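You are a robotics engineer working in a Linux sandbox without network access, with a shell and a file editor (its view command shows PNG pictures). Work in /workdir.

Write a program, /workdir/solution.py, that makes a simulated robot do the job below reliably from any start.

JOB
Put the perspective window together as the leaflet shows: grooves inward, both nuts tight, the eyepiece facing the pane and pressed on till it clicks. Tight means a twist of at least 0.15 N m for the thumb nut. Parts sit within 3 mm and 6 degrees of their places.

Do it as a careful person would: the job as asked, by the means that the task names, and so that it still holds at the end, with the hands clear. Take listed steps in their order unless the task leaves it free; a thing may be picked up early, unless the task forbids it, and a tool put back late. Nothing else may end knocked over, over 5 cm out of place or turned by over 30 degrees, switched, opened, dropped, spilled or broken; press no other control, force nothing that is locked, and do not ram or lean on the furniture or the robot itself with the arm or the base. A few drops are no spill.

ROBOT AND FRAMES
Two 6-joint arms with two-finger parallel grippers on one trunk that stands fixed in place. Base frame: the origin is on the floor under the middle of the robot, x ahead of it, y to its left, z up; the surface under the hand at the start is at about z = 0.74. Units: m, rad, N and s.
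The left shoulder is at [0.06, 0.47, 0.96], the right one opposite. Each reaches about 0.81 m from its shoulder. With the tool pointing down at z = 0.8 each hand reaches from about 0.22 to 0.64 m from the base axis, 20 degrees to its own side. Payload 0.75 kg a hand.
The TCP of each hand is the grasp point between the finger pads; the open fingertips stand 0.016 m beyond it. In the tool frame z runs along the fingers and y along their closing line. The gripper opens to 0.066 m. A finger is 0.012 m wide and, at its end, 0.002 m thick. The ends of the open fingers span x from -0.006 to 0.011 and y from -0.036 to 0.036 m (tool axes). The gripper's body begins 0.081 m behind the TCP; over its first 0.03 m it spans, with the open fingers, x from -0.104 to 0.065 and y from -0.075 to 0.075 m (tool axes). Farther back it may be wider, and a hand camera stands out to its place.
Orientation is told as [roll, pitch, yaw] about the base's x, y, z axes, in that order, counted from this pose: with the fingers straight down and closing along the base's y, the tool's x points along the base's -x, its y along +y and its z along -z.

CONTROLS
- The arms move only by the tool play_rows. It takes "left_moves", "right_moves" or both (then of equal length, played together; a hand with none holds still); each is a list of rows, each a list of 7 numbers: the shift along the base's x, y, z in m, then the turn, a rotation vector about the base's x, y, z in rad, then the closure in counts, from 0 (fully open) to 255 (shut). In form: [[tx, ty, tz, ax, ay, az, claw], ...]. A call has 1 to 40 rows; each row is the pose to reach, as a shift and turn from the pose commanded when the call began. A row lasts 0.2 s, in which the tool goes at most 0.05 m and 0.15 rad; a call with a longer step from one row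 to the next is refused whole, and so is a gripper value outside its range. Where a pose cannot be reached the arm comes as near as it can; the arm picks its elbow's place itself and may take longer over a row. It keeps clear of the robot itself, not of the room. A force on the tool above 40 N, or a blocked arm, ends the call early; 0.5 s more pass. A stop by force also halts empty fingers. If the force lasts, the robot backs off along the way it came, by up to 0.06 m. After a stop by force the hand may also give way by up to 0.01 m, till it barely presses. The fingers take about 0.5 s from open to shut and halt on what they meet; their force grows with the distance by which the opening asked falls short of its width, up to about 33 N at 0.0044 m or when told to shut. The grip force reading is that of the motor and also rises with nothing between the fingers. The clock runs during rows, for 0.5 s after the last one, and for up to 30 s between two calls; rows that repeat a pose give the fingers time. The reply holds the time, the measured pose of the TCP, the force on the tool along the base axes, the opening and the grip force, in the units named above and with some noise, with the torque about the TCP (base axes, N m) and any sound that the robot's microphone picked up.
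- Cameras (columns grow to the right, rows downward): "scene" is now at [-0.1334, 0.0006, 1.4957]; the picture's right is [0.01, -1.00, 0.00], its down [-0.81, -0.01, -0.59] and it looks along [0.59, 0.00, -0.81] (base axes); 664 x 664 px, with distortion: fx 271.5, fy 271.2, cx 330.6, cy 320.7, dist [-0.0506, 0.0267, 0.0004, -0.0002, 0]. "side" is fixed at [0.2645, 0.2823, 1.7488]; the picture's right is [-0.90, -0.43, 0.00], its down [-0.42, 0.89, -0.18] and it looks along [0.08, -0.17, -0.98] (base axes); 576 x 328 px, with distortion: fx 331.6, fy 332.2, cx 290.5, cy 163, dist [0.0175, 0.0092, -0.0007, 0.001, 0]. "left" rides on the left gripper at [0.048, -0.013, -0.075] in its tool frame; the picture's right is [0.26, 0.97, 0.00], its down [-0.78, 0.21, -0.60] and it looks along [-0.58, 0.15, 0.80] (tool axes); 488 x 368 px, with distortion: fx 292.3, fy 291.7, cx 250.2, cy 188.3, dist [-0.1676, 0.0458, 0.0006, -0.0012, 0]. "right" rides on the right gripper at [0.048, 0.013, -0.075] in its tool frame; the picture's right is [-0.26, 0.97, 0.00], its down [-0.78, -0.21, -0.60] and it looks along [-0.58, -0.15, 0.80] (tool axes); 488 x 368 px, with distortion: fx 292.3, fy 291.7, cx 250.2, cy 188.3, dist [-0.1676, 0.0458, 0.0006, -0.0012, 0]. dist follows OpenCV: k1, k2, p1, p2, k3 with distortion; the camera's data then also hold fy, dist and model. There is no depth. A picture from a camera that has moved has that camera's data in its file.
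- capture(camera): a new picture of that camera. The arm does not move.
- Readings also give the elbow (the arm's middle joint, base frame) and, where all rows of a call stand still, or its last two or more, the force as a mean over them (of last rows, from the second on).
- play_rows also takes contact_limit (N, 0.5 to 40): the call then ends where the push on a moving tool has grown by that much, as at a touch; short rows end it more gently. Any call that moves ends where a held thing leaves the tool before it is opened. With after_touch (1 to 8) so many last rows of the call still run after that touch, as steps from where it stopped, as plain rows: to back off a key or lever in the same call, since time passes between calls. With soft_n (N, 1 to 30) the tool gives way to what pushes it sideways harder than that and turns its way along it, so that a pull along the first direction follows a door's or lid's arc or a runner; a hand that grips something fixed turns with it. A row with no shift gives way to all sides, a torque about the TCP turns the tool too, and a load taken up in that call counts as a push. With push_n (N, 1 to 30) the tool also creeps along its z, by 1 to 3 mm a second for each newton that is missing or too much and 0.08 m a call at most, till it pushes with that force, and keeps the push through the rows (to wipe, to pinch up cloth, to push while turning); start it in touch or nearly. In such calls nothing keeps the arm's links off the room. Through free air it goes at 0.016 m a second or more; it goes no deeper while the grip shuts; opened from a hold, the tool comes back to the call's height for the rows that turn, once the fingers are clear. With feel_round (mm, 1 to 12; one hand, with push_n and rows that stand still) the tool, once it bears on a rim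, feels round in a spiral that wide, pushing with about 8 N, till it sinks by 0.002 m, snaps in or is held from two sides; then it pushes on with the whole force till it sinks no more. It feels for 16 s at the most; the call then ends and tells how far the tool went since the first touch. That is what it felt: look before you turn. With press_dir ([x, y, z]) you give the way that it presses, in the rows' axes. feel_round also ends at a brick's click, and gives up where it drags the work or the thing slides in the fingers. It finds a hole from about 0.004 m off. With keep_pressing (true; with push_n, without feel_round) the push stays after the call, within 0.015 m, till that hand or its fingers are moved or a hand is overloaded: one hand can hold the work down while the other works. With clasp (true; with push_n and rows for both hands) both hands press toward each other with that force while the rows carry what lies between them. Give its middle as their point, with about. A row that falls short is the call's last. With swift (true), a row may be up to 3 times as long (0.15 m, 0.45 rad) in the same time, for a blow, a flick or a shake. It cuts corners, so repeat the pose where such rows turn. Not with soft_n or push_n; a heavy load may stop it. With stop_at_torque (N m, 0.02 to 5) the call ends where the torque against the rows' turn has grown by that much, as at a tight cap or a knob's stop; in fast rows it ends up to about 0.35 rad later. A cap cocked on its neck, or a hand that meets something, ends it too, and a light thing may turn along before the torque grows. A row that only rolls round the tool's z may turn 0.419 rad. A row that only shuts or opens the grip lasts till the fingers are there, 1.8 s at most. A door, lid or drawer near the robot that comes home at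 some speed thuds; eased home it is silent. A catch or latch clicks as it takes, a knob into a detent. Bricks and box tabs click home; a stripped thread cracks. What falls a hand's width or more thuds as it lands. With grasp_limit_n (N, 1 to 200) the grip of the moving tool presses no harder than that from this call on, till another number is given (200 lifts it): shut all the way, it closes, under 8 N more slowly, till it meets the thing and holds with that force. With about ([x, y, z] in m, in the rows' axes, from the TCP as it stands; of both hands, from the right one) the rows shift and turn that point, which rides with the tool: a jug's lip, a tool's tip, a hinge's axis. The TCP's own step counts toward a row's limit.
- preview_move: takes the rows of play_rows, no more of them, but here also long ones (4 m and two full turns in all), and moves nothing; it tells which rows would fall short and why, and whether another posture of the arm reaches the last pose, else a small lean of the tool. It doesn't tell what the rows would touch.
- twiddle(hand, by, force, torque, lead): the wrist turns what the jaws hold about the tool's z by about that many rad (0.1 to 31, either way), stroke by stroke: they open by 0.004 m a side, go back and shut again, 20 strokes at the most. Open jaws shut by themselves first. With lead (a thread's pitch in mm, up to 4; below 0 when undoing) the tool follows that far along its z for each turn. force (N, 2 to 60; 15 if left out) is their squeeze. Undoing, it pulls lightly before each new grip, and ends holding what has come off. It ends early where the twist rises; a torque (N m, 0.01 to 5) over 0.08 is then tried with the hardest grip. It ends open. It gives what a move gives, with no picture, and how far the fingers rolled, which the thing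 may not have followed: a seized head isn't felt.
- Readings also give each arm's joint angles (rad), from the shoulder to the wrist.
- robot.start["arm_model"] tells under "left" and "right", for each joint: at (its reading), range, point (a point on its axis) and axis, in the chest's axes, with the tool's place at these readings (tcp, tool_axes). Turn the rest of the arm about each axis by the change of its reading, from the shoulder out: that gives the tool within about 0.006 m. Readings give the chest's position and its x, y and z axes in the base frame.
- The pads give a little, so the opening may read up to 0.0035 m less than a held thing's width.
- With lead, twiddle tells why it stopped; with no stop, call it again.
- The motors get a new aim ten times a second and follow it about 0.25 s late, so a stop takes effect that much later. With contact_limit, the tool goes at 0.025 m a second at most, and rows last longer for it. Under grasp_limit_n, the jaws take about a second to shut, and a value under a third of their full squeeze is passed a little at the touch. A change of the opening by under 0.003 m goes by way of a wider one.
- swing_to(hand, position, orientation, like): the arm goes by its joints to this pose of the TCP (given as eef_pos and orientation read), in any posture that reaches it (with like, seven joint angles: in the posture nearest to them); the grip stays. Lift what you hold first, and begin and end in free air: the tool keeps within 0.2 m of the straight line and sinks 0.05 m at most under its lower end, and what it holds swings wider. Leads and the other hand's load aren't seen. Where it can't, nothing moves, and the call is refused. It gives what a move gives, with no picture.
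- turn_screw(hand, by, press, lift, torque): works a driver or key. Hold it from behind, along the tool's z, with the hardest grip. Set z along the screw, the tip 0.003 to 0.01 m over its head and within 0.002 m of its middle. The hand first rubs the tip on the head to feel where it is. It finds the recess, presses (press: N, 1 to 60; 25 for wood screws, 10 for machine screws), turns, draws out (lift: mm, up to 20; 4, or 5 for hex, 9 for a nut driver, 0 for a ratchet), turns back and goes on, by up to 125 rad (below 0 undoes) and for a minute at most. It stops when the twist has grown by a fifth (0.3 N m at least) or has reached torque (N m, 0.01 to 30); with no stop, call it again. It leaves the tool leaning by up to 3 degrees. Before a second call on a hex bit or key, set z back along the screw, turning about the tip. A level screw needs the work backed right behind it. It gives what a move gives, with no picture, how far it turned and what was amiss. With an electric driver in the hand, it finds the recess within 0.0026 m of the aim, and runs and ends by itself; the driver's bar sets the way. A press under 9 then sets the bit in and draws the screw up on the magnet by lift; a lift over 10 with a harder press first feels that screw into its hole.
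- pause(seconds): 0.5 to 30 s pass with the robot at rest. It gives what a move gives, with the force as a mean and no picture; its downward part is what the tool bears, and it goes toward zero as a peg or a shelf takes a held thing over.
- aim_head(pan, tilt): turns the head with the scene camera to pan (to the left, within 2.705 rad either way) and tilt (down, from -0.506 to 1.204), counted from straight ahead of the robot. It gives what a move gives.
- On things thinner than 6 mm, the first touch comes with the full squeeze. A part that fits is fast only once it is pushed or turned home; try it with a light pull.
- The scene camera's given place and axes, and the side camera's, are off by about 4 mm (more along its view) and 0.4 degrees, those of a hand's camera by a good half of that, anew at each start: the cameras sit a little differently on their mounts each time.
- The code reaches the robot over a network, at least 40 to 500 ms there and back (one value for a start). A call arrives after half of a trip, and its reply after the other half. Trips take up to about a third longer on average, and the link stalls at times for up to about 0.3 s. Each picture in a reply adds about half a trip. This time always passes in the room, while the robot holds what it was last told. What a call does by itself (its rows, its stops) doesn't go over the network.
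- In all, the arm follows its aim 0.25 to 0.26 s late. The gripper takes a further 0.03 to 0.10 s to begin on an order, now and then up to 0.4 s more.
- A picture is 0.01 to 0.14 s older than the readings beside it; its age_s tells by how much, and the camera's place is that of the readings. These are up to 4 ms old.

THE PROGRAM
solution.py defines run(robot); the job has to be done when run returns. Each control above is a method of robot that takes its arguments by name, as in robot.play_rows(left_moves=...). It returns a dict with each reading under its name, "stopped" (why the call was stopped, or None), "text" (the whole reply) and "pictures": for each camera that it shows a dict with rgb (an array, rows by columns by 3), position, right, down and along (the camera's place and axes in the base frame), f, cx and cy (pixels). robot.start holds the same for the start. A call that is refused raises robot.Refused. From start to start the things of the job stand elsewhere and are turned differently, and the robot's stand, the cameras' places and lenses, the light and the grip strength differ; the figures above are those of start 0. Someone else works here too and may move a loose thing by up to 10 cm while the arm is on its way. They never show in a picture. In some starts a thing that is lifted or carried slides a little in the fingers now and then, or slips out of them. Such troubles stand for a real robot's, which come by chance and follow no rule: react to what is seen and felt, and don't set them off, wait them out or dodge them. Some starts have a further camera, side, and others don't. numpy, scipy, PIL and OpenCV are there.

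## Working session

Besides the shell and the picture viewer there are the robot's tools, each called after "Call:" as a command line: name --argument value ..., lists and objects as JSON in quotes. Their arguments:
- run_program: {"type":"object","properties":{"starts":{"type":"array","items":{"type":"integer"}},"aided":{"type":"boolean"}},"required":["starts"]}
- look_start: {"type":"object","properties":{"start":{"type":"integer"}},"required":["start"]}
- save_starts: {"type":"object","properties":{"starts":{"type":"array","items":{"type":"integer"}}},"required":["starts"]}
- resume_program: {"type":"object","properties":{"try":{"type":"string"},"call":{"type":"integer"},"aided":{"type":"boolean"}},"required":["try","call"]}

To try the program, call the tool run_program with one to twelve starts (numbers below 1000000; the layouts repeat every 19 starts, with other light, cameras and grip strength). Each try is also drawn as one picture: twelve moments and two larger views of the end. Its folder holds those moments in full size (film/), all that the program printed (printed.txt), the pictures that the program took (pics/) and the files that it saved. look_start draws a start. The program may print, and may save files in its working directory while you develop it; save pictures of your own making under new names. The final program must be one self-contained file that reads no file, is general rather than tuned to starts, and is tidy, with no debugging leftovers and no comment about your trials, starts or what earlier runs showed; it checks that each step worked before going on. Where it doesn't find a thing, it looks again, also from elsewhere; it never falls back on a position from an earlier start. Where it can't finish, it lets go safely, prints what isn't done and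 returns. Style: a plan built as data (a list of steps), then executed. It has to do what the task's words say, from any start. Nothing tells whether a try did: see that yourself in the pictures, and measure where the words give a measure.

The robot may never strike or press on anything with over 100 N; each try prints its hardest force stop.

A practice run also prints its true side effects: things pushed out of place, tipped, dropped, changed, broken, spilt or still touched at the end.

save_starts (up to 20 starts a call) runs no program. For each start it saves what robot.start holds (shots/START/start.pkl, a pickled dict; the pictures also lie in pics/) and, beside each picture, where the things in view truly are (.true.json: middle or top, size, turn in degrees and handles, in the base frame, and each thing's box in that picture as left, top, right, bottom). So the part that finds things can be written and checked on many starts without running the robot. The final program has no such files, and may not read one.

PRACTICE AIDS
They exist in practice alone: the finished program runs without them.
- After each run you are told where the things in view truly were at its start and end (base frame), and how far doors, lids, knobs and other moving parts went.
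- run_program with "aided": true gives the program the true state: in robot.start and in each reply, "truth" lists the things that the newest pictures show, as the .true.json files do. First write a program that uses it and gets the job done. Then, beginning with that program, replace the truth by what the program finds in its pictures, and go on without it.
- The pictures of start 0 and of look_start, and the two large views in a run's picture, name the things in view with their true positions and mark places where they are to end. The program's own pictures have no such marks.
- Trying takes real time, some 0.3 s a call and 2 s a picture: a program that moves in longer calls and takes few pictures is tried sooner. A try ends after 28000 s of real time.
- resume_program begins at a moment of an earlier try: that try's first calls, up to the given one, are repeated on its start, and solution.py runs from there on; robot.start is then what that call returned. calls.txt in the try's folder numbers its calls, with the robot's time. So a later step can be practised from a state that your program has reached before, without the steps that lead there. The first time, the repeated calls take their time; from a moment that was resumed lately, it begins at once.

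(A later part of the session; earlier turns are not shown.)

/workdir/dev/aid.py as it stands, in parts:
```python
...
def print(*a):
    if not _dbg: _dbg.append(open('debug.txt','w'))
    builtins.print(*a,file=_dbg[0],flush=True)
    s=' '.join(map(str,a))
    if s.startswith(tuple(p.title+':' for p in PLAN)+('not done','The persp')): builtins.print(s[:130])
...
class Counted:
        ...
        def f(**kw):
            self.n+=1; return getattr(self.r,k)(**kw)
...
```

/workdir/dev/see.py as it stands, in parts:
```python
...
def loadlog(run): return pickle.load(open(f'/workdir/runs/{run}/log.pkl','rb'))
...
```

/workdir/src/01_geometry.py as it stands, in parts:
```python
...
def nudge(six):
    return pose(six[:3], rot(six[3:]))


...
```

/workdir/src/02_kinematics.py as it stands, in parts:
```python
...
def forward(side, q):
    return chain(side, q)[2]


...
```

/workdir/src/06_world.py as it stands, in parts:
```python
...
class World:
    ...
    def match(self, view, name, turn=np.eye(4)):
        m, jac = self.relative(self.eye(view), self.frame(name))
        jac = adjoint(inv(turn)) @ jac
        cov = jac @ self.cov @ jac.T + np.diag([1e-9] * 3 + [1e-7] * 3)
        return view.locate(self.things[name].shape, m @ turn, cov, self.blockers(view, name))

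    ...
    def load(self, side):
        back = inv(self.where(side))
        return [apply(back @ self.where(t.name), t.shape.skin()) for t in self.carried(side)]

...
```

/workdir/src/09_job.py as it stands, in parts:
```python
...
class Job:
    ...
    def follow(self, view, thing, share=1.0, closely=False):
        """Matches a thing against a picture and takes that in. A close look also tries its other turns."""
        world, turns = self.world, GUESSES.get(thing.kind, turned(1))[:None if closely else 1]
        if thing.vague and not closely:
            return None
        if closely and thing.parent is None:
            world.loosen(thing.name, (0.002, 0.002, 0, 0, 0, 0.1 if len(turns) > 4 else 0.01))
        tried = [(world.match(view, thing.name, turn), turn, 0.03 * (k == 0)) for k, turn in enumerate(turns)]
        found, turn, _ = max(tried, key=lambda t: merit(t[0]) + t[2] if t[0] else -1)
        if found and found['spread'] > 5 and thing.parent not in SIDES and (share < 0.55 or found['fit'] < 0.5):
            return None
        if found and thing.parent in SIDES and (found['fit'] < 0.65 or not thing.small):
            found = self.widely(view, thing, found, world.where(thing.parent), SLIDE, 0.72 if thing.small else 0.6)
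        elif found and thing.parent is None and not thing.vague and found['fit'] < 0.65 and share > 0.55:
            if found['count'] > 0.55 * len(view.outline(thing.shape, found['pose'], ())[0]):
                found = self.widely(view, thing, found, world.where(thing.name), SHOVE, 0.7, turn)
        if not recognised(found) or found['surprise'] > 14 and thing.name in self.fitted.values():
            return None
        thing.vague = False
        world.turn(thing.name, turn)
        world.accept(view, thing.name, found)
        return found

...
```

Call:
run_program --starts '[112,113,114,115,116,117,119,120,122,125,127,128]' --aided true

```text
start 112: the program ran to its end; ended at 1297 s after 526 calls; force stops 0; side effects: none; picture: runs/036_start112/film.png
truly, at the start (base frame, m): window base middle [0.492, -0.102, 0.751], turned -78.0 degrees; grooved upright middle [0.526, 0.249, 0.825], turned 164.0 degrees; grooved upright middle [0.511, 0.196, 0.825], turned 164.0 degrees; grid pane middle [0.503, -0.494, 0.805], turned -90.0 degrees; top rail middle [0.318, -0.421, 0.759], turned -55.0 degrees; sight post middle [0.391, 0.29, 0.769], turned 178.0 degrees; thumb nut middle [0.411, 0.168, 0.747], turned -117.0 degrees; thumb nut middle [0.361, -0.13, 0.747], turned 8.0 degrees; eyepiece middle [0.356, -0.008, 0.76], turned 161.0 degrees; rail rest middle [0.318, -0.421, 0.747], turned -55.0 degrees; upright holder middle [0.511, 0.196, 0.751], turned -106.0 degrees; pane holder middle [0.503, -0.494, 0.753], turned -90.0 degrees
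truly, at the end (base frame, m): window base middle [0.338, 0.006, 0.751], turned -93.0 degrees; grooved upright middle [0.382, -0.073, 0.825], turned 84.0 degrees; grooved upright middle [0.39, 0.079, 0.825], turned -95.0 degrees; grid pane middle [0.386, 0.004, 0.821], turned -93.0 degrees; top rail middle [0.386, 0.003, 0.887], turned -93.0 degrees; sight post middle [0.286, 0.009, 0.777], turned -3.0 degrees; thumb nut middle [0.391, 0.082, 0.899], turned -137.0 degrees; thumb nut middle [0.382, -0.075, 0.899], turned 34.0 degrees; eyepiece middle [0.286, 0.009, 0.816], turned 87.0 degrees; rail rest middle [0.318, -0.421, 0.747], turned -55.0 degrees; pane holder middle [0.501, -0.494, 0.753], turned -90.0 degrees; upright holder middle [0.508, 0.198, 0.751], turned -105.0 degrees
The perspective window is done 12 t 1296.4

start 113: the program ran to its end; ended at 1261 s after 480 calls; force stops 0; side effects: none; picture: runs/036_start113/film.png
truly, at the start (base frame, m): window base middle [0.523, -0.036, 0.751], turned 79.0 degrees; grooved upright middle [0.452, 0.348, 0.825], turned 167.0 degrees; grooved upright middle [0.44, 0.294, 0.825], turned 167.0 degrees; grid pane middle [0.492, -0.369, 0.805], turned -102.0 degrees; top rail middle [0.369, -0.387, 0.759], turned -96.0 degrees; sight post middle [0.288, 0.319, 0.769], turned -42.0 degrees; thumb nut middle [0.351, 0.195, 0.747], turned 149.0 degrees; thumb nut middle [0.283, 0.05, 0.747], turned -22.0 degrees; eyepiece middle [0.367, -0.058, 0.76], turned 69.0 degrees; upright holder middle [0.44, 0.294, 0.751], turned -103.0 degrees; rail rest middle [0.369, -0.387, 0.747], turned -96.0 degrees; pane holder middle [0.492, -0.369, 0.753], turned -102.0 degrees
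truly, at the end (base frame, m): window base middle [0.389, -0.043, 0.751], turned 57.0 degrees; grooved upright middle [0.307, -0.081, 0.826], turned 55.0 degrees; grooved upright middle [0.389, 0.046, 0.826], turned -125.0 degrees; grid pane middle [0.348, -0.018, 0.821], turned -123.0 degrees; top rail middle [0.348, -0.017, 0.887], turned -122.0 degrees; sight post middle [0.432, -0.071, 0.777], turned -123.0 degrees; thumb nut middle [0.391, 0.049, 0.899], turned 71.0 degrees; thumb nut middle [0.306, -0.083, 0.899], turned -119.0 degrees; eyepiece middle [0.432, -0.071, 0.816], turned 58.0 degrees; rail rest middle [0.369, -0.387, 0.747], turned -96.0 degrees; upright holder middle [0.439, 0.294, 0.751], turned -102.0 degrees; pane holder middle [0.491, -0.369, 0.753], turned -102.0 degrees
start the first nut: no free way for the right arm
The perspective window is done 12 t 1260.2

start 114: the program ran to its end; ended at 1495 s after 575 calls; force stops 0; side effects: none; picture: runs/036_start114/film.png
truly, at the start (base frame, m): window base middle [0.512, 0.025, 0.751], turned 81.0 degrees; grooved upright middle [0.352, 0.388, 0.825], turned -166.0 degrees; grooved upright middle [0.365, 0.334, 0.825], turned -166.0 degrees; grid pane middle [0.422, -0.218, 0.805], turned -86.0 degrees; top rail middle [0.308, -0.163, 0.759], turned -106.0 degrees; sight post middle [0.377, 0.026, 0.769], turned 35.0 degrees; thumb nut middle [0.3, 0.059, 0.747], turned -164.0 degrees; thumb nut middle [0.539, 0.322, 0.747], turned -161.0 degrees; eyepiece middle [0.508, -0.125, 0.76], turned 60.0 degrees; rail rest middle [0.308, -0.163, 0.747], turned -106.0 degrees; upright holder middle [0.365, 0.334, 0.751], turned -76.0 degrees; pane holder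 middle [0.422, -0.218, 0.753], turned -86.0 degrees
truly, at the end (base frame, m): window base middle [0.398, 0.049, 0.751], turned 77.0 degrees; grooved upright middle [0.335, -0.015, 0.825], turned 75.0 degrees; grooved upright middle [0.368, 0.133, 0.825], turned -105.0 degrees; grid pane middle [0.351, 0.059, 0.821], turned -103.0 degrees; top rail middle [0.351, 0.059, 0.887], turned -102.0 degrees; sight post middle [0.449, 0.037, 0.777], turned 77.0 degrees; thumb nut middle [0.368, 0.136, 0.899], turned 157.0 degrees; thumb nut middle [0.334, -0.018, 0.899], turned 85.0 degrees; eyepiece middle [0.449, 0.037, 0.816], turned 78.0 degrees; upright holder middle [0.363, 0.336, 0.751], turned -76.0 degrees; pane holder middle [0.421, -0.218, 0.753], turned -86.0 degrees; rail rest middle [0.308, -0.163, 0.747], turned -106.0 degrees
set the base within reach: the fingers do not get down beside the base
The perspective window is done 12 t 1494.6

start 115: the program ran to its end; ended at 1612 s after 596 calls; force stops 0; side effects: none; picture: runs/036_start115/film.png
truly, at the start (base frame, m): window base middle [0.484, -0.031, 0.751], turned 68.0 degrees; grooved upright middle [0.513, 0.292, 0.825], turned 174.0 degrees; grooved upright middle [0.507, 0.238, 0.825], turned 174.0 degrees; grid pane middle [0.429, -0.33, 0.805], turned -101.0 degrees; top rail middle [0.29, -0.38, 0.759], turned -74.0 degrees; sight post middle [0.543, 0.358, 0.769], turned 42.0 degrees; thumb nut middle [0.281, -0.034, 0.747], turned 148.0 degrees; thumb nut middle [0.33, 0.323, 0.747], turned 114.0 degrees; eyepiece middle [0.324, 0.14, 0.76], turned -144.0 degrees; pane holder middle [0.429, -0.33, 0.753], turned -101.0 degrees; rail rest middle [0.29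, -0.38, 0.747], turned -74.0 degrees; upright holder middle [0.507, 0.238, 0.751], turned -96.0 degrees
truly, at the end (base frame, m): window base middle [0.35, -0.027, 0.751], turned 68.0 degrees; grooved upright middle [0.277, -0.079, 0.825], turned 65.0 degrees; grooved upright middle [0.335, 0.061, 0.825], turned -115.0 degrees; grid pane middle [0.306, -0.009, 0.821], turned -112.0 degrees; top rail middle [0.306, -0.008, 0.887], turned -112.0 degrees; sight post middle [0.398, -0.047, 0.777], turned 67.0 degrees; thumb nut middle [0.275, -0.082, 0.899], turned -6.0 degrees; thumb nut middle [0.336, 0.064, 0.899], turned 25.0 degrees; eyepiece middle [0.398, -0.047, 0.816], turned 68.0 degrees; rail rest middle [0.29, -0.38, 0.747], turned -74.0 degrees; pane holder middle [0.428, -0.33, 0.753], turned -101.0 degrees; upright holder middle [0.507, 0.238, 0.751], turned -95.0 degrees
start the second nut: the nut 1 is not where it was
The perspective window is done 12 t 1611.2

start 116: the program ran to its end; ended at 1457 s after 545 calls; force stops 0; side effects: none; picture: runs/036_start116/film.png
truly, at the start (base frame, m): window base middle [0.525, -0.036, 0.751], turned -21.0 degrees; grooved upright middle [0.59, 0.43, 0.825], turned 160.0 degrees; grooved upright middle [0.571, 0.378, 0.825], turned 160.0 degrees; grid pane middle [0.529, -0.282, 0.805], turned -107.0 degrees; top rail middle [0.406, -0.32, 0.759], turned -88.0 degrees; sight post middle [0.519, 0.215, 0.769], turned -138.0 degrees; thumb nut middle [0.434, 0.442, 0.747], turned 61.0 degrees; thumb nut middle [0.607, 0.117, 0.747], turned -176.0 degrees; eyepiece middle [0.348, -0.145, 0.76], turned -109.0 degrees; rail rest middle [0.406, -0.32, 0.747], turned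 -88.0 degrees; pane holder middle [0.529, -0.282, 0.753], turned -107.0 degrees
truly, at the end (base frame, m): window base middle [0.423, 0.064, 0.751], turned 94.0 degrees; grooved upright middle [0.38, -0.015, 0.825], turned 91.0 degrees; grooved upright middle [0.37, 0.137, 0.825], turned -89.0 degrees; grid pane middle [0.375, 0.06, 0.821], turned -86.0 degrees; top rail middle [0.374, 0.06, 0.887], turned 94.0 degrees; sight post middle [0.475, 0.067, 0.777], turned -86.0 degrees; thumb nut middle [0.38, -0.018, 0.899], turned -120.0 degrees; thumb nut middle [0.37, 0.14, 0.899], turned 119.0 degrees; eyepiece middle [0.475, 0.067, 0.816], turned 94.0 degrees; rail rest middle [0.406, -0.32, 0.747], turned -88.0 degrees; pane holder middle [0.529, -0.282, 0.753], turned -107.0 degrees; upright holder middle [0.569, 0.379, 0.751], turned -110.0 degrees
start the first nut: the nut 1 is not where it was
The perspective window is done 12 t 1456.5

start 117: the program ran to its end; ended at 1514 s after 633 calls; force stops 0; side effects: none; picture: runs/036_start117/film.png
truly, at the start (base frame, m): window base middle [0.444, 0.099, 0.751], turned -83.0 degrees; grooved upright middle [0.505, 0.446, 0.825], turned 176.0 degrees; grooved upright middle [0.501, 0.391, 0.825], turned 176.0 degrees; grid pane middle [0.614, -0.251, 0.805], turned -94.0 degrees; top rail middle [0.488, -0.263, 0.759], turned -119.0 degrees; sight post middle [0.655, 0.352, 0.769], turned 84.0 degrees; thumb nut middle [0.529, 0.506, 0.747], turned 53.0 degrees; thumb nut middle [0.591, 0.153, 0.747], turned -68.0 degrees; eyepiece middle [0.436, -0.131, 0.76], turned -25.0 degrees; upright holder middle [0.501, 0.391, 0.751], turned -94.0 degrees; rail rest middle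 [0.488, -0.263, 0.747], turned -119.0 degrees; pane holder middle [0.614, -0.251, 0.753], turned -94.0 degrees; leaflet middle [0.81, 0.107, 0.873], turned -98.0 degrees
truly, at the end (base frame, m): window base middle [0.429, 0.054, 0.751], turned 90.0 degrees; grooved upright middle [0.381, -0.022, 0.825], turned 87.0 degrees; grooved upright middle [0.381, 0.13, 0.825], turned -93.0 degrees; grid pane middle [0.381, 0.053, 0.821], turned -90.0 degrees; top rail middle [0.381, 0.054, 0.887], turned -90.0 degrees; sight post middle [0.481, 0.053, 0.777], turned 90.0 degrees; thumb nut middle [0.381, -0.025, 0.899], turned -31.0 degrees; thumb nut middle [0.381, 0.133, 0.899], turned -115.0 degrees; eyepiece middle [0.481, 0.053, 0.816], turned -90.0 degrees; upright holder middle [0.499, 0.391, 0.751], turned -93.0 degrees; rail rest middle [0.488, -0.263, 0.747], turned -119.0 degrees
The perspective window is done 12 t 1513.5

start 119: the program ran to its end; ended at 1420 s after 563 calls; force stops 0; side effects: none; picture: runs/036_start119/film.png
truly, at the start (base frame, m): window base middle [0.459, 0.129, 0.751], turned -16.0 degrees; grooved upright middle [0.317, 0.446, 0.825], turned -177.0 degrees; grooved upright middle [0.32, 0.392, 0.825], turned -177.0 degrees; grid pane middle [0.538, -0.213, 0.805], turned -121.0 degrees; top rail middle [0.33, -0.199, 0.759], turned -111.0 degrees; sight post middle [0.505, 0.444, 0.769], turned -124.0 degrees; thumb nut middle [0.498, 0.54, 0.747], turned -36.0 degrees; thumb nut middle [0.29, 0.142, 0.747], turned 176.0 degrees; eyepiece middle [0.422, -0.111, 0.76], turned 82.0 degrees; upright holder middle [0.32, 0.392, 0.751], turned -87.0 degrees; rail rest middle [0.33, -0.199,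 0.747], turned -111.0 degrees; pane holder middle [0.538, -0.213, 0.753], turned -121.0 degrees
truly, at the end (base frame, m): window base middle [0.386, 0.05, 0.751], turned 35.0 degrees; grooved upright middle [0.417, 0.132, 0.827], turned -146.0 degrees; grooved upright middle [0.3, 0.022, 0.84], turned 34.0 degrees; grid pane middle [0.357, 0.076, 0.822], turned -135.0 degrees; top rail middle [0.358, 0.079, 0.896], turned 43.0 degrees; sight post middle [0.505, 0.444, 0.769], turned -124.0 degrees; thumb nut middle [0.498, 0.54, 0.747], turned -36.0 degrees; thumb nut middle [0.302, 0.024, 0.919], turned 149.0 degrees; eyepiece middle [0.422, -0.111, 0.76], turned 82.0 degrees; upright holder middle [0.32, 0.392, 0.751], turned -87.0 degrees; rail rest middle [0.33, -0.199, 0.747], turned -111.0 degrees
tighten the first nut: the nut 1 does not sit in its place
tighten the first nut: the fingers did not close on the nut 1
tighten the first nut: the nut 1 is not where it was
start the first nut: cannot find the nut 1
start the first nut: cannot find the nut 1
start the first nut: cannot find the nut 1
start the first nut: cannot find the nut 1
not done 6 t 1413.0

start 120: the program ran to its end; ended at 1190 s after 482 calls; force stops 0; side effects: none; picture: runs/036_start120/film.png
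truly, at the start (base frame, m): window base middle [0.4, -0.013, 0.751], turned 96.0 degrees; grooved upright middle [0.426, 0.348, 0.825], turned -173.0 degrees; grooved upright middle [0.432, 0.293, 0.825], turned -173.0 degrees; grid pane middle [0.447, -0.311, 0.805], turned -101.0 degrees; top rail middle [0.304, -0.343, 0.759], turned -113.0 degrees; sight post middle [0.627, 0.153, 0.769], turned -174.0 degrees; thumb nut middle [0.495, 0.161, 0.747], turned 35.0 degrees; thumb nut middle [0.27, 0.072, 0.747], turned 73.0 degrees; eyepiece middle [0.549, -0.05, 0.76], turned 53.0 degrees; upright holder middle [0.432, 0.293, 0.751], turned -83.0 degrees; pane holder middle [0.447, -0.311, 0.753], turned -101.0 degrees; rail rest middle [0.304, -0.343, 0.747], turned -113.0 degrees; leaflet middle [0.732, -0.103, 0.873], turned -99.0 degrees
truly, at the end (base frame, m): window base middle [0.4, -0.005, 0.751], turned 94.0 degrees; grooved upright middle [0.347, 0.068, 0.825], turned -89.0 degrees; grooved upright middle [0.357, -0.084, 0.825], turned 91.0 degrees; grid pane middle [0.352, -0.009, 0.821], turned -86.0 degrees; top rail middle [0.352, -0.008, 0.887], turned -86.0 degrees; sight post middle [0.451, -0.001, 0.777], turned 94.0 degrees; thumb nut middle [0.347, 0.071, 0.899], turned 18.0 degrees; thumb nut middle [0.357, -0.087, 0.899], turned 61.0 degrees; eyepiece middle [0.451, -0.001, 0.816], turned 94.0 degrees; rail rest middle [0.304, -0.343, 0.747], turned -113.0 degrees; upright holder middle [0.432, 0.294, 0.751], turned -83.0 degrees; pane holder middle [0.446, -0.311, 0.753], turned -102.0 degrees
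start the second nut: the nut 2 is not recognised from close by
The perspective window is done 12 t 1189.5

start 122: the program ran to its end; ended at 1868 s after 814 calls; force stops 0; side effects: none; picture: runs/036_start122/film.png
truly, at the start (base frame, m): window base middle [0.488, 0.001, 0.751], turned -170.0 degrees; grooved upright middle [0.516, 0.338, 0.825], turned -146.0 degrees; grooved upright middle [0.547, 0.292, 0.825], turned -146.0 degrees; grid pane middle [0.447, -0.337, 0.805], turned -55.0 degrees; top rail middle [0.281, -0.2, 0.759], turned -91.0 degrees; sight post middle [0.3, 0.097, 0.769], turned -70.0 degrees; thumb nut middle [0.339, 0.5, 0.747], turned 14.0 degrees; thumb nut middle [0.432, 0.134, 0.747], turned 133.0 degrees; eyepiece middle [0.499, -0.175, 0.76], turned -48.0 degrees; upright holder middle [0.547, 0.292, 0.751], turned -56.0 degrees; rail rest middle [0.281, -0.2, 0.747], turned -91.0 degrees; pane holder middle [0.447, -0.337, 0.753], turned -55.0 degrees
truly, at the end (base frame, m): window base middle [0.394, -0.021, 0.751], turned 143.0 degrees; grooved upright middle [0.304, -0.014, 0.825], turned -40.0 degrees; grooved upright middle [0.426, -0.106, 0.825], turned 141.0 degrees; grid pane middle [0.365, -0.06, 0.821], turned -37.0 degrees; top rail middle [0.364, -0.06, 0.887], turned -37.0 degrees; sight post middle [0.425, 0.02, 0.777], turned 53.0 degrees; thumb nut middle [0.302, -0.012, 0.899], turned -15.0 degrees; thumb nut middle [0.428, -0.108, 0.899], turned 161.0 degrees; eyepiece middle [0.425, 0.02, 0.816], turned -37.0 degrees; pane holder middle [0.446, -0.338, 0.753], turned -55.0 degrees; rail rest middle [0.281, -0.2, 0.747], turned -91.0 degrees; upright holder middle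 [0.546, 0.293, 0.751], turned -56.0 degrees
stand the first upright in the base: the upright 1 does not enter
stand the first upright in the base: a move is out of reach
tighten the second nut: the base is not recognised from above
The perspective window is done 12 t 1867.3

start 125: the program ran to its end; ended at 1406 s after 530 calls; force stops 0; side effects: none; picture: runs/036_start125/film.png
truly, at the start (base frame, m): window base middle [0.446, -0.016, 0.751], turned -179.0 degrees; grooved upright middle [0.358, 0.271, 0.825], turned -167.0 degrees; grooved upright middle [0.37, 0.217, 0.825], turned -167.0 degrees; grid pane middle [0.43, -0.39, 0.805], turned -110.0 degrees; top rail middle [0.318, -0.346, 0.759], turned -97.0 degrees; sight post middle [0.627, 0.277, 0.769], turned -163.0 degrees; thumb nut middle [0.47, 0.321, 0.747], turned 121.0 degrees; thumb nut middle [0.51, 0.141, 0.747], turned -28.0 degrees; eyepiece middle [0.507, -0.146, 0.76], turned 90.0 degrees; rail rest middle [0.318, -0.346, 0.747], turned -97.0 degrees; upright holder middle [0.37, 0.217, 0.751], turned -77.0 degrees; pane holder middle [0.43, -0.39, 0.753], turned -110.0 degrees; leaflet middle [0.724, -0.1, 0.873], turned -102.0 degrees
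truly, at the end (base frame, m): window base middle [0.346, 0.001, 0.751], turned -176.0 degrees; grooved upright middle [0.274, -0.053, 0.825], turned 2.0 degrees; grooved upright middle [0.425, -0.041, 0.825], turned -177.0 degrees; grid pane middle [0.35, -0.047, 0.821], turned 4.0 degrees; top rail middle [0.349, -0.048, 0.887], turned -175.0 degrees; sight post middle [0.342, 0.053, 0.777], turned -176.0 degrees; thumb nut middle [0.271, -0.053, 0.899], turned -50.0 degrees; thumb nut middle [0.428, -0.041, 0.899], turned -57.0 degrees; eyepiece middle [0.342, 0.053, 0.816], turned 3.0 degrees; rail rest middle [0.318, -0.346, 0.747], turned -97.0 degrees; pane holder middle [0.429, -0.389, 0.753], turned -110.0 degrees; upright holder middle [0.369, 0.218, 0.751], turned -77.0 degrees
The perspective window is done 12 t 1405.9

start 127: the program ran to its end; ended at 1448 s after 523 calls; force stops 0; side effects: none; picture: runs/036_start127/film.png
truly, at the start (base frame, m): window base middle [0.515, -0.078, 0.751], turned -90.0 degrees; grooved upright middle [0.552, 0.35, 0.825], turned -170.0 degrees; grooved upright middle [0.561, 0.296, 0.825], turned -170.0 degrees; grid pane middle [0.5, -0.296, 0.805], turned -85.0 degrees; top rail middle [0.332, -0.261, 0.759], turned -97.0 degrees; sight post middle [0.381, 0.149, 0.769], turned -14.0 degrees; thumb nut middle [0.441, 0.173, 0.747], turned -57.0 degrees; thumb nut middle [0.52, 0.146, 0.747], turned -81.0 degrees; eyepiece middle [0.31, 0.202, 0.76], turned 23.0 degrees; rail rest middle [0.332, -0.261, 0.747], turned -97.0 degrees; upright holder middle [0.561, 0.296, 0.751], turned -80.0 degrees; pane holder middle [0.5, -0.296, 0.753], turned -85.0 degrees
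truly, at the end (base frame, m): window base middle [0.371, 0.002, 0.751], turned -91.0 degrees; grooved upright middle [0.417, -0.075, 0.825], turned 86.0 degrees; grooved upright middle [0.42, 0.077, 0.825], turned -94.0 degrees; grid pane middle [0.418, 0.001, 0.821], turned 89.0 degrees; top rail middle [0.42, 0.001, 0.887], turned 89.0 degrees; sight post middle [0.319, 0.003, 0.777], turned 179.0 degrees; thumb nut middle [0.42, 0.08, 0.899], turned -122.0 degrees; thumb nut middle [0.417, -0.078, 0.899], turned -110.0 degrees; eyepiece middle [0.319, 0.003, 0.816], turned -91.0 degrees; rail rest middle [0.332, -0.261, 0.747], turned -97.0 degrees; pane holder middle [0.499, -0.296, 0.753], turned -85.0 degrees; upright holder middle [0.56, 0.296, 0.751], turned -80.0 degrees
start the second nut: the nut 2 is not where it was
The perspective window is done 12 t 1447.5

start 128: the program ran to its end; ended at 1248 s after 463 calls; force stops 0; side effects: none; picture: runs/036_start128/film.png
truly, at the start (base frame, m): window base middle [0.466, -0.087, 0.751], turned 68.0 degrees; grooved upright middle [0.512, 0.353, 0.825], turned -155.0 degrees; grooved upright middle [0.536, 0.303, 0.825], turned -155.0 degrees; grid pane middle [0.463, -0.387, 0.805], turned -98.0 degrees; top rail middle [0.343, -0.384, 0.759], turned -63.0 degrees; sight post middle [0.46, 0.143, 0.769], turned -1.0 degrees; thumb nut middle [0.354, 0.133, 0.747], turned 145.0 degrees; thumb nut middle [0.502, 0.16, 0.747], turned -121.0 degrees; eyepiece middle [0.269, -0.096, 0.76], turned -126.0 degrees; rail rest middle [0.343, -0.384, 0.747], turned -63.0 degrees; pane holder middle [0.463, -0.387, 0.753], turned -98.0 degrees; upright holder middle [0.536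, 0.303, 0.751], turned -65.0 degrees; leaflet middle [0.732, 0.028, 0.873], turned -92.0 degrees
truly, at the end (base frame, m): window base middle [0.342, -0.015, 0.751], turned 90.0 degrees; grooved upright middle [0.294, -0.091, 0.825], turned 88.0 degrees; grooved upright middle [0.294, 0.061, 0.825], turned -93.0 degrees; grid pane middle [0.294, -0.016, 0.821], turned -89.0 degrees; top rail middle [0.294, -0.016, 0.887], turned 91.0 degrees; sight post middle [0.463, 0.173, 0.748], turned -2.0 degrees; thumb nut middle [0.294, 0.064, 0.899], turned 80.0 degrees; thumb nut middle [0.294, -0.094, 0.899], turned 172.0 degrees; eyepiece middle [0.278, -0.225, 0.76], turned -135.0 degrees; rail rest middle [0.343, -0.384, 0.747], turned -63.0 degrees; pane holder middle [0.462, -0.387, 0.753], turned -98.0 degrees; upright holder middle [0.533, 0.304, 0.751], turned -65.0 degrees
stand the post in the base: the post is not recognised from close by
stand the post in the base: the post is not recognised from close by
stand the post in the base: the post is not recognised from above
stand the post in the base: the post is not recognised from close by
not done 10 t 1236.4
```

```bash
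cd /workdir; cut -c1-210 runs/036_start119/debug.txt | awk '/grooves True/{f=1} f' | head -70
```

```text
** slide the pane down the grooves True base [385.  49.] 34 est [-3.2  2.8  0.8] pane [-1.4 -0.   0. ] -179 real 685 cpu 81
== checkpoint 5 call 174 t 475.2
carry rail right 0.32 [-0.4  0.  -0.9]
rail:0.70/5 base:0.69/1 [ 0.2 -0.5 25.9] [-3.1 -7.9  0.5] [0.3 0.3 0.3 5.  2.7 1.8]
     at [ 1.2  0.4 17.8] [-2.7 -8.2 -3.2] 
     at [ 2.7  0.3 13.3] [  0.  -12.2  -4.6] 
   MOVED rail [-1.9  0.1  0.4 23.7 27.2 -3.5] 0.54 0.67
rail:0.67/3 base:0.67/0 [ 2.6 -0.4 13.3] [ 9.2 -1.2 -4.6] [ 1.1  0.6  0.8 12.1 13.7  9.6]
rail:0.73/6 base:0.77/1 [ 2.4 -1.2 14.8] [ 5.4 -5.8 -6.8] [ 0.3  0.3  0.3 10.5  2.6  1.7]
   ends [ 2.4 -1.8 15.3  2.4 -0.7 14.4]
     at [ 1.9 -1.6  0.4] [-4.   5.6 -1.5] 
     at [ 2.3 -0.7  0.4] [-4.3 -5.5 -5.3] 
     at [ 0.7 -1.2  0.1] [-6.   1.6  0.6] 
   sits rail:0.70/3 base:0.77/0 [ 0.8 -0.6  0.8  9.8  2.3  0.7] [ 0.4  0.3  0.7 17.8  6.   2.1]
** lay the rail over the studs True base [385.  49.] 34 est [-3.5  3.1  2. ] rail [-1.7  1.4  0. ] 0 real 813 cpu 97
== checkpoint 6 call 207 t 565.1
carry nut 1 left 0.04 [ 0. -0. -1.]
nut 1:0.75/1 base:0.80/0 [ 0.3  0.3 15.5] [ 5.4  0.1 -1.4] [ 0.3  0.3  0.3 10.2  6.8 60.3]
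     at [-0.8 -0.1  8.4] [-4.  -2.   4.9] 
     at [-0.3 -0.1  6.7] [ 0.3 -1.5 -1. ] 
   sits nut 1:0.82/1 base:0.80/0 [-0.1 -0.5  0.9 13.4  7.4  0. ] [ 0.5  0.4  0.5 13.2 12.5 30. ]
** start the first nut True base [385.  49.] 34 est [-3.2  3.3  1.7] first nut [-0.1 -0.7  6. ] 178 real 887 cpu 106
== checkpoint 7 call 233 t 633.6
   [652.0] play_rows {'stop_at_torque': 0.15} stopped: stopped in row 3 (left hand): the torque grew by the amount asked; the commanded pose is now the measured one | 
     stroke 0.15 [ 0.7  0.3 -6.5] -2.432428993814607 [0.09, 0.0, -0.14] [2.3, -3.8, 1.0] 
   [693.5] play_rows {'stop_at_torque': 0.27} stopped: stopped in row 26 (left hand): the torque grew by the amount asked; the commanded pose is now the measured one | 
     stroke 0.27 [ 7.2  1.3 -1.4] -1.5536211818432475 [0.15, -0.06, 0.12] [2.0, -4.3, 3.0] 
   sits nut 1:- base:0.61/0 [0. 0. 0. 0. 0. 0.] [ 0.6  0.6  3.  20.  20.  30. ]
   sits nut 1:- base:0.53/1 [0. 0. 0. 0. 0. 0.] [ 0.6  0.6  3.  20.  20.  30. ]
   sits nut 1:- base:0.73/0 [0. 0. 0. 0. 0. 0.] [ 0.6  0.6  3.  20.  20.  30. ]
   sits nut 1:- base:0.71/1 [0. 0. 0. 0. 0. 0.] [ 0.6  0.6  3.  20.  20.  30. ]
   sits nut 1:- base:0.78/0 [0. 0. 0. 0. 0. 0.] [ 0.6  0.6  3.  20.  20.  30. ]
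tighten the first nut: the nut 1 does not sit in its place
** tighten the first nut False base [386.  50.] 35 est [-3.2  3.5 -9.5] first nut [  1.5 -15.7  18. ] 108 real 989 cpu 118
== checkpoint 7 call 270 t 732.0
tighten the first nut: the fingers did not close on the nut 1
** tighten the first nut False base [386.  50.] 35 est [-2.2  3.3 -4. ] first nut [ -7.1 -15.8  19. ] 113 real 1053 cpu 127
== checkpoint 7 call 294 t 789.9
tighten the first nut: the nut 1 is not where it was
** tighten the first nut False base [386.  50.] 35 est [-3.1  2.8 -5.1] rail [-6.3 -8.2  2. ] 8 real 1108 cpu 137
== checkpoint 6 call 315 t 840.7
start the first nut: cannot find the nut 1
** start the first nut False base [386.  50.] 35 est [-3.3  3.1 -8.3] rail [-6.3 -8.2  2. ] 8 real 1258 cpu 168
== checkpoint 6 call 378 t 986.3
start the first nut: cannot find the nut 1
** start the first nut False base [386.  50.] 35 est [-3.3  2.9 -8.6] rail [-6.3 -8.2  2. ] 8 real 1408 cpu 200
== checkpoint 6 call 439 t 1128.1
start the first nut: cannot find the nut 1
** start the first nut False base [386.  50.] 35 est [-3.3  3.1 -8.5] rail [-6.3 -8.2  2. ] 8 real 1577 cpu 235
== checkpoint 6 call 500 t 1273.1
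start the first nut: cannot find the nut 1
** start the first nut False base [386.  50.] 35 est [-3.3  3.1 -8.4] rail [-6.3 -8.2  2. ] 8 real 1739 cpu 267
not done 6 t 1413.0
```

```bash
cd /workdir && grep -E '^\*\*|^move|^carry|^stand|MOVED|thud|stopped' runs/036_start128/debug.txt | cut -c1-200; python - <<'P'
from dev.see import *
L=loadlog('036_start128'); last=None
for i,e in enumerate(L):
    t=[t for t in e.get('truth') or [] if 'post' in t['name']]
    if t and (last is None or t[0]['centre']!=last): print(i,e['t'],e['cam'],t[0]); last=t[0]['centre']
    elif t: k=(i,e['t'])
P
```

```text
** find the parts True base [466. -87.] 68 est [ -1.6  -1.  -12.3] real 85 cpu 13
stand inf 2.788450504408238 [340. -25.] 90.0
move nut 1 left [375. 200.] 0.041443255933990536 0.005722986035496636
move eyepiece right [ 275. -225.] 0.16225119155675 0.008456089741301904
stand 1.1172329328840336 1.1172329328840336 [340.4 -20. ] 91.54605048105573
** set the base within reach True base [342. -19.] 92 est [-1.   1.6 -7.9] real 284 cpu 46
carry upright 2 left 0.1 [-0.3  0.  -1. ]
** stand the first upright in the base True base [341. -18.] 91 est [-2.8  1.7 -2.2] first upright [-1.2 -1.6  0. ] 0 real 404 cpu 62
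carry upright 1 left 0.03 [ 0.  0. -1.]
** stand the second upright in the base True base [342. -15.] 90 est [-3.5  3.  -1.6] second upright [ 0. -1.  0.] 0 real 522 cpu 75
carry pane right 0.02 [-0.  0. -1.]
** slide the pane down the grooves True base [342. -15.] 90 est [-3.5  4.1 -2.7] pane [-2.  1.  0.] -180 real 643 cpu 90
carry rail right 0.04 [ 0.1 -0.  -1. ]
** lay the rail over the studs True base [342. -15.] 90 est [-1.9  4.3 -0.4] rail [-1.  1.  0.] 0 real 742 cpu 103
carry nut 2 left 0.17 [-0.1 -0.3 -1. ]
** start the first nut True base [342. -15.] 90 est [-1.8  3.8 -2.8] first nut [0. 0. 6.] 107 real 812 cpu 112
   [730.1] play_rows {'stop_at_torque': 0.15} stopped: stopped in row 36 (right hand): the torque grew by the amount asked; the commanded pose is now the measured one | 
   [762.2] play_rows {'stop_at_torque': 0.27} stopped: stopped in row 6 (right hand): the torque grew by the amount asked; the commanded pose is now the measured one | 
** tighten the first nut True base [342. -15.] 90 est [-2.5  3.1 -6.5] first nut [-1.  0.  0.] 82 real 1099 cpu 118
carry nut 1 left 0.01 [ 0.  0. -1.]
** start the second nut True base [342. -15.] 90 est [-2.9  3.2 -5.6] second nut [0. 0. 6.] 18 real 1159 cpu 127
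   [999.7] play_rows {'stop_at_torque': 0.15} stopped: stopped in row 36 (left hand): the torque grew by the amount asked; the commanded pose is now the measured one | 
   [1028.0] play_rows {'stop_at_torque': 0.27} stopped: stopped in row 9 (left hand): the torque grew by the amount asked; the commanded pose is now the measured one | 
** tighten the second nut True base [342. -15.] 90 est [-3.   3.3 -3.5] second nut [0. 0. 0.] -10 real 1475 cpu 132
stand the post in the base: the post is not recognised from close by
** stand the post in the base False base [342. -15.] 90 est [-3.   3.2 -3.9] second nut [0. 0. 0.] -10 real 1500 cpu 137
stand the post in the base: the post is not recognised from close by
** stand the post in the base False base [342. -15.] 90 est [-2.   3.5 -5.9] second nut [0. 0. 0.] -10 real 1574 cpu 155
carry post left 0.26 [ 0.   0.3 -1. ]
stand the post in the base: the post is not recognised from above
** stand the post in the base False base [342. -15.] 90 est [-1.8  3.4 -5.2] second nut [0. 0. 0.] -10 real 1652 cpu 174
stand the post in the base: the post is not recognised from close by
** stand the post in the base False base [342. -15.] 90 est [-1.7  3.  -5.7] second nut [0. 0. 0.] -10 real 1724 cpu 189
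0 6.8 scene {'name': 'sight post', 'centre': [0.46, 0.143, 0.769], 'size': [0.016, 0.016, 0.058], 'yaw': -1.0, 'tilt': 0, 'foot_top_z': [0.74, 0.798]}
62 522.7 left {'name': 'sight post', 'centre': [0.463, 0.173, 0.748], 'size': [0.016, 0.016, 0.058], 'yaw': -2.0, 'tilt': 90, 'foot_top_z': [0.74, 0.756]}
```

```bash
cd /workdir && python - <<'P'
import pickle,numpy as np,re,glob
from dev.see import *
np.set_printoptions(precision=1,suppress=True,linewidth=220)
L=loadlog('036_start128')
for i,e in enumerate(L[:64]):
    t=[t for t in e.get('truth') or [] if 'post' in t['name']]
    s=e['before']; k=6+list(s['th']).index('post'); m=s['th']['post'][1]@nudge(s['x'][6*k:6*k+6])
    if t or 'post' in e['res']: print(i,e['t'],e['cam'],t and (t[0]['centre'],t[0]['tilt']),s['th']['post'][2],m[:2,3]*1000,{n:(round(f['fit'],2),round(f['surprise'])) for n,f in e['res'].items() if 'post' in n})
C=pickle.load(open('runs/036_start128/calls.pkl','rb'))
for c in C:
    r=c['r']; t=float(re.match(r't: ([\d.]+)',r['text'])[1])
    if r.get('heard'): print(t,r['heard'])
    if 495<t<525: print(t,c['c'],[k for k in c['kw'] if 'moves' in k],forward('left',c['rd']['left'])[:3,3]*1000,forward('left',c['rd']['left'])[:3,2],r['left_width'])
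P
grep -n -B3 -A8 'carry nut 2' runs/036_start128/debug.txt | cut -c1-160
```

```text
0 6.8 scene ([0.46, 0.143, 0.769], 0) False [0. 0.] {'post': (0.58, 1)}
1 17.4 left ([0.46, 0.143, 0.769], 0) True [462.8 146.2] {}
2 25.0 left ([0.46, 0.143, 0.769], 0) True [462.8 146.2] {}
3 29.6 right ([0.46, 0.143, 0.769], 0) True [462.8 146.2] {}
4 36.9 right ([0.46, 0.143, 0.769], 0) True [462.8 146.2] {}
5 50.5 left ([0.46, 0.143, 0.769], 0) True [462.8 146.2] {}
6 61.0 left ([0.46, 0.143, 0.769], 0) True [462.8 146.2] {}
7 73.2 left ([0.46, 0.143, 0.769], 0) True [462.8 146.2] {}
8 77.8 left ([0.46, 0.143, 0.769], 0) True [462.8 146.2] {}
9 94.5 right ([0.46, 0.143, 0.769], 0) True [462.8 146.2] {}
10 102.6 right ([0.46, 0.143, 0.769], 0) True [462.8 146.2] {}
11 113.7 right ([0.46, 0.143, 0.769], 0) True [462.8 146.2] {}
12 118.7 right ([0.46, 0.143, 0.769], 0) True [462.8 146.2] {}
13 140.9 left ([0.46, 0.143, 0.769], 0) True [462.8 146.2] {}
14 140.9 right ([0.46, 0.143, 0.769], 0) True [462.8 146.2] {}
15 175.8 scene ([0.46, 0.143, 0.769], 0) True [462.8 146.2] {}
16 189.8 left ([0.46, 0.143, 0.769], 0) True [462.8 146.2] {}
17 196.5 left ([0.46, 0.143, 0.769], 0) True [462.8 146.2] {}
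18 207.1 left ([0.46, 0.143, 0.769], 0) True [462.8 146.2] {}
19 221.7 left ([0.46, 0.143, 0.769], 0) True [462.8 146.2] {}
20 227.5 right ([0.46, 0.143, 0.769], 0) True [462.8 146.2] {}
21 235.3 left ([0.46, 0.143, 0.769], 0) True [462.8 146.2] {}
22 235.3 right ([0.46, 0.143, 0.769], 0) True [462.8 146.2] {}
23 244.5 left ([0.46, 0.143, 0.769], 0) True [462.8 146.2] {}
24 244.5 right ([0.46, 0.143, 0.769], 0) True [462.8 146.2] {}
25 258.6 right ([0.46, 0.143, 0.769], 0) True [462.8 146.2] {}
26 268.6 left ([0.46, 0.143, 0.769], 0) True [462.8 146.2] {}
27 272.9 left ([0.46, 0.143, 0.769], 0) True [462.8 146.2] {}
28 286.1 left ([0.46, 0.143, 0.769], 0) True [462.8 146.2] {}
29 294.1 left ([0.46, 0.143, 0.769], 0) True [462.8 146.2] {}
30 301.4 right ([0.46, 0.143, 0.769], 0) True [462.8 146.2] {}
31 312.1 left ([0.46, 0.143, 0.769], 0) True [462.8 146.2] {}
32 312.1 right ([0.46, 0.143, 0.769], 0) True [462.8 146.2] {}
33 324.7 left ([0.46, 0.143, 0.769], 0) True [462.8 146.2] {}
34 324.7 right ([0.46, 0.143, 0.769], 0) True [462.8 146.2] {}
35 338.6 right ([0.46, 0.143, 0.769], 0) True [462.8 146.2] {}
36 348.7 right ([0.46, 0.143, 0.769], 0) True [462.8 146.2] {}
37 356.8 right ([0.46, 0.143, 0.769], 0) True [462.8 146.2] {}
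38 367.4 right ([0.46, 0.143, 0.769], 0) True [462.8 146.2] {}
39 374.4 right ([0.46, 0.143, 0.769], 0) True [462.8 146.2] {}
40 383.1 left ([0.46, 0.143, 0.769], 0) True [462.8 146.2] {}
50 442.8 right ([0.46, 0.143, 0.769], 0) True [462.8 146.2] {}
51 448.5 right ([0.46, 0.143, 0.769], 0) True [462.8 146.2] {}
52 457.5 right ([0.46, 0.143, 0.769], 0) True [462.8 146.2] {}
53 467.6 right ([0.46, 0.143, 0.769], 0) True [462.8 146.2] {}
54 472.6 left ([0.46, 0.143, 0.769], 0) True [462.8 146.2] {}
55 481.1 right ([0.46, 0.143, 0.769], 0) True [462.8 146.2] {}
56 481.1 left ([0.46, 0.143, 0.769], 0) True [462.8 146.2] {}
57 485.7 right ([0.46, 0.143, 0.769], 0) True [462.8 146.2] {}
58 485.7 left ([0.46, 0.143, 0.769], 0) True [462.8 146.2] {}
59 499.2 left ([0.46, 0.143, 0.769], 0) True [462.8 146.2] {}
60 508.5 left ([0.46, 0.143, 0.769], 0) True [462.8 146.2] {}
61 513.6 left ([0.46, 0.143, 0.769], 0) True [462.8 146.2] {}
62 522.7 left ([0.463, 0.173, 0.748], 90) True [462.8 146.2] {}
63 528.9 left ([0.463, 0.173, 0.748], 90) True [462.8 146.2] {}
496.4 play_rows ['right_moves'] [ 189.4  154.9 1074.6] [ 0.3 -0.5 -0.8] 0.0658
499.2 play_rows ['right_moves'] [ 189.3  155.  1074.6] [ 0.3 -0.5 -0.8] 0.0658
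504.7 play_rows ['right_moves'] [ 189.2  155.  1074.6] [ 0.3 -0.5 -0.8] 0.0658
508.5 play_rows ['left_moves'] [469.3 174.6 857.8] [ 0.  0. -1.] 0.0658
513.6 play_rows ['left_moves'] [499.6 157.2 802.7] [ 0.3 -0.  -0.9] 0.0488
516.3 play_rows ['left_moves'] [498.3 157.2 762.9] [ 0.3 -0.  -1. ] 0.0488
518.8 play_rows ['left_moves'] [497.6 157.4 762.4] [ 0.3 -0.  -1. ] 0.0488
520.4 play_rows ['left_moves'] [497.7 157.3 762.6] [ 0.3 -0.  -1. ] 0.0228
522.7 play_rows ['left_moves'] [495.9 158.5 786.2] [ 0.3 -0.  -1. ] 0.0228
66-   sits rail:0.60/0 base:0.79/0 [ 0.2 -0.  -0.4 -4.3  2.6 12.4] [ 0.5  0.4  0.6 14.   5.7  5.1]
67-** lay the rail over the studs True base [342. -15.] 90 est [-1.9  4.3 -0.4] rail [-1.  1.  0.] 0 real 742 cpu 103
68-== checkpoint 6 call 194 t 499.2
69:carry nut 2 left 0.17 [-0.1 -0.3 -1. ]
70-nut 2:0.93/0 base:0.89/0 [-0.6  0.3 16. ] [-1.9  2.2 -0.4] [ 0.3  0.3  0.2  6.1  6.2 34.7]
71-     at [0.5 0.7 6.4] [ 3.4 -2.8 -2. ] 
72-   sits nut 2:0.90/0 base:0.90/0 [ 0.1 -0.   0.1  2.7 -0.6  0. ] [ 0.6  0.3  0.5 13.7 12.4 30. ]
73-** start the first nut True base [342. -15.] 90 est [-1.8  3.8 -2.8] first nut [0. 0. 6.] 107 real 812 cpu 112
74-== checkpoint 7 call 220 t 555.5
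75-     stroke 0.15 [ 0.8  0.5 -1.1] 2.728665067874768 [0.1, 0.08, 0.08] [-0.8, 0.2, 14.9] 
76-     stroke 0.15 [ 0.2  0.7 -2.5] 2.72195865979714 [-0.18, 0.06, 0.13] [0.8, 0.6, 11.6] 
77-     stroke 0.15 [-0.4 -0.1 -1.5] 2.7260430280030032 [-0.09, 0.13, 0.11] [1.8, 1.9, 11.3] 
```

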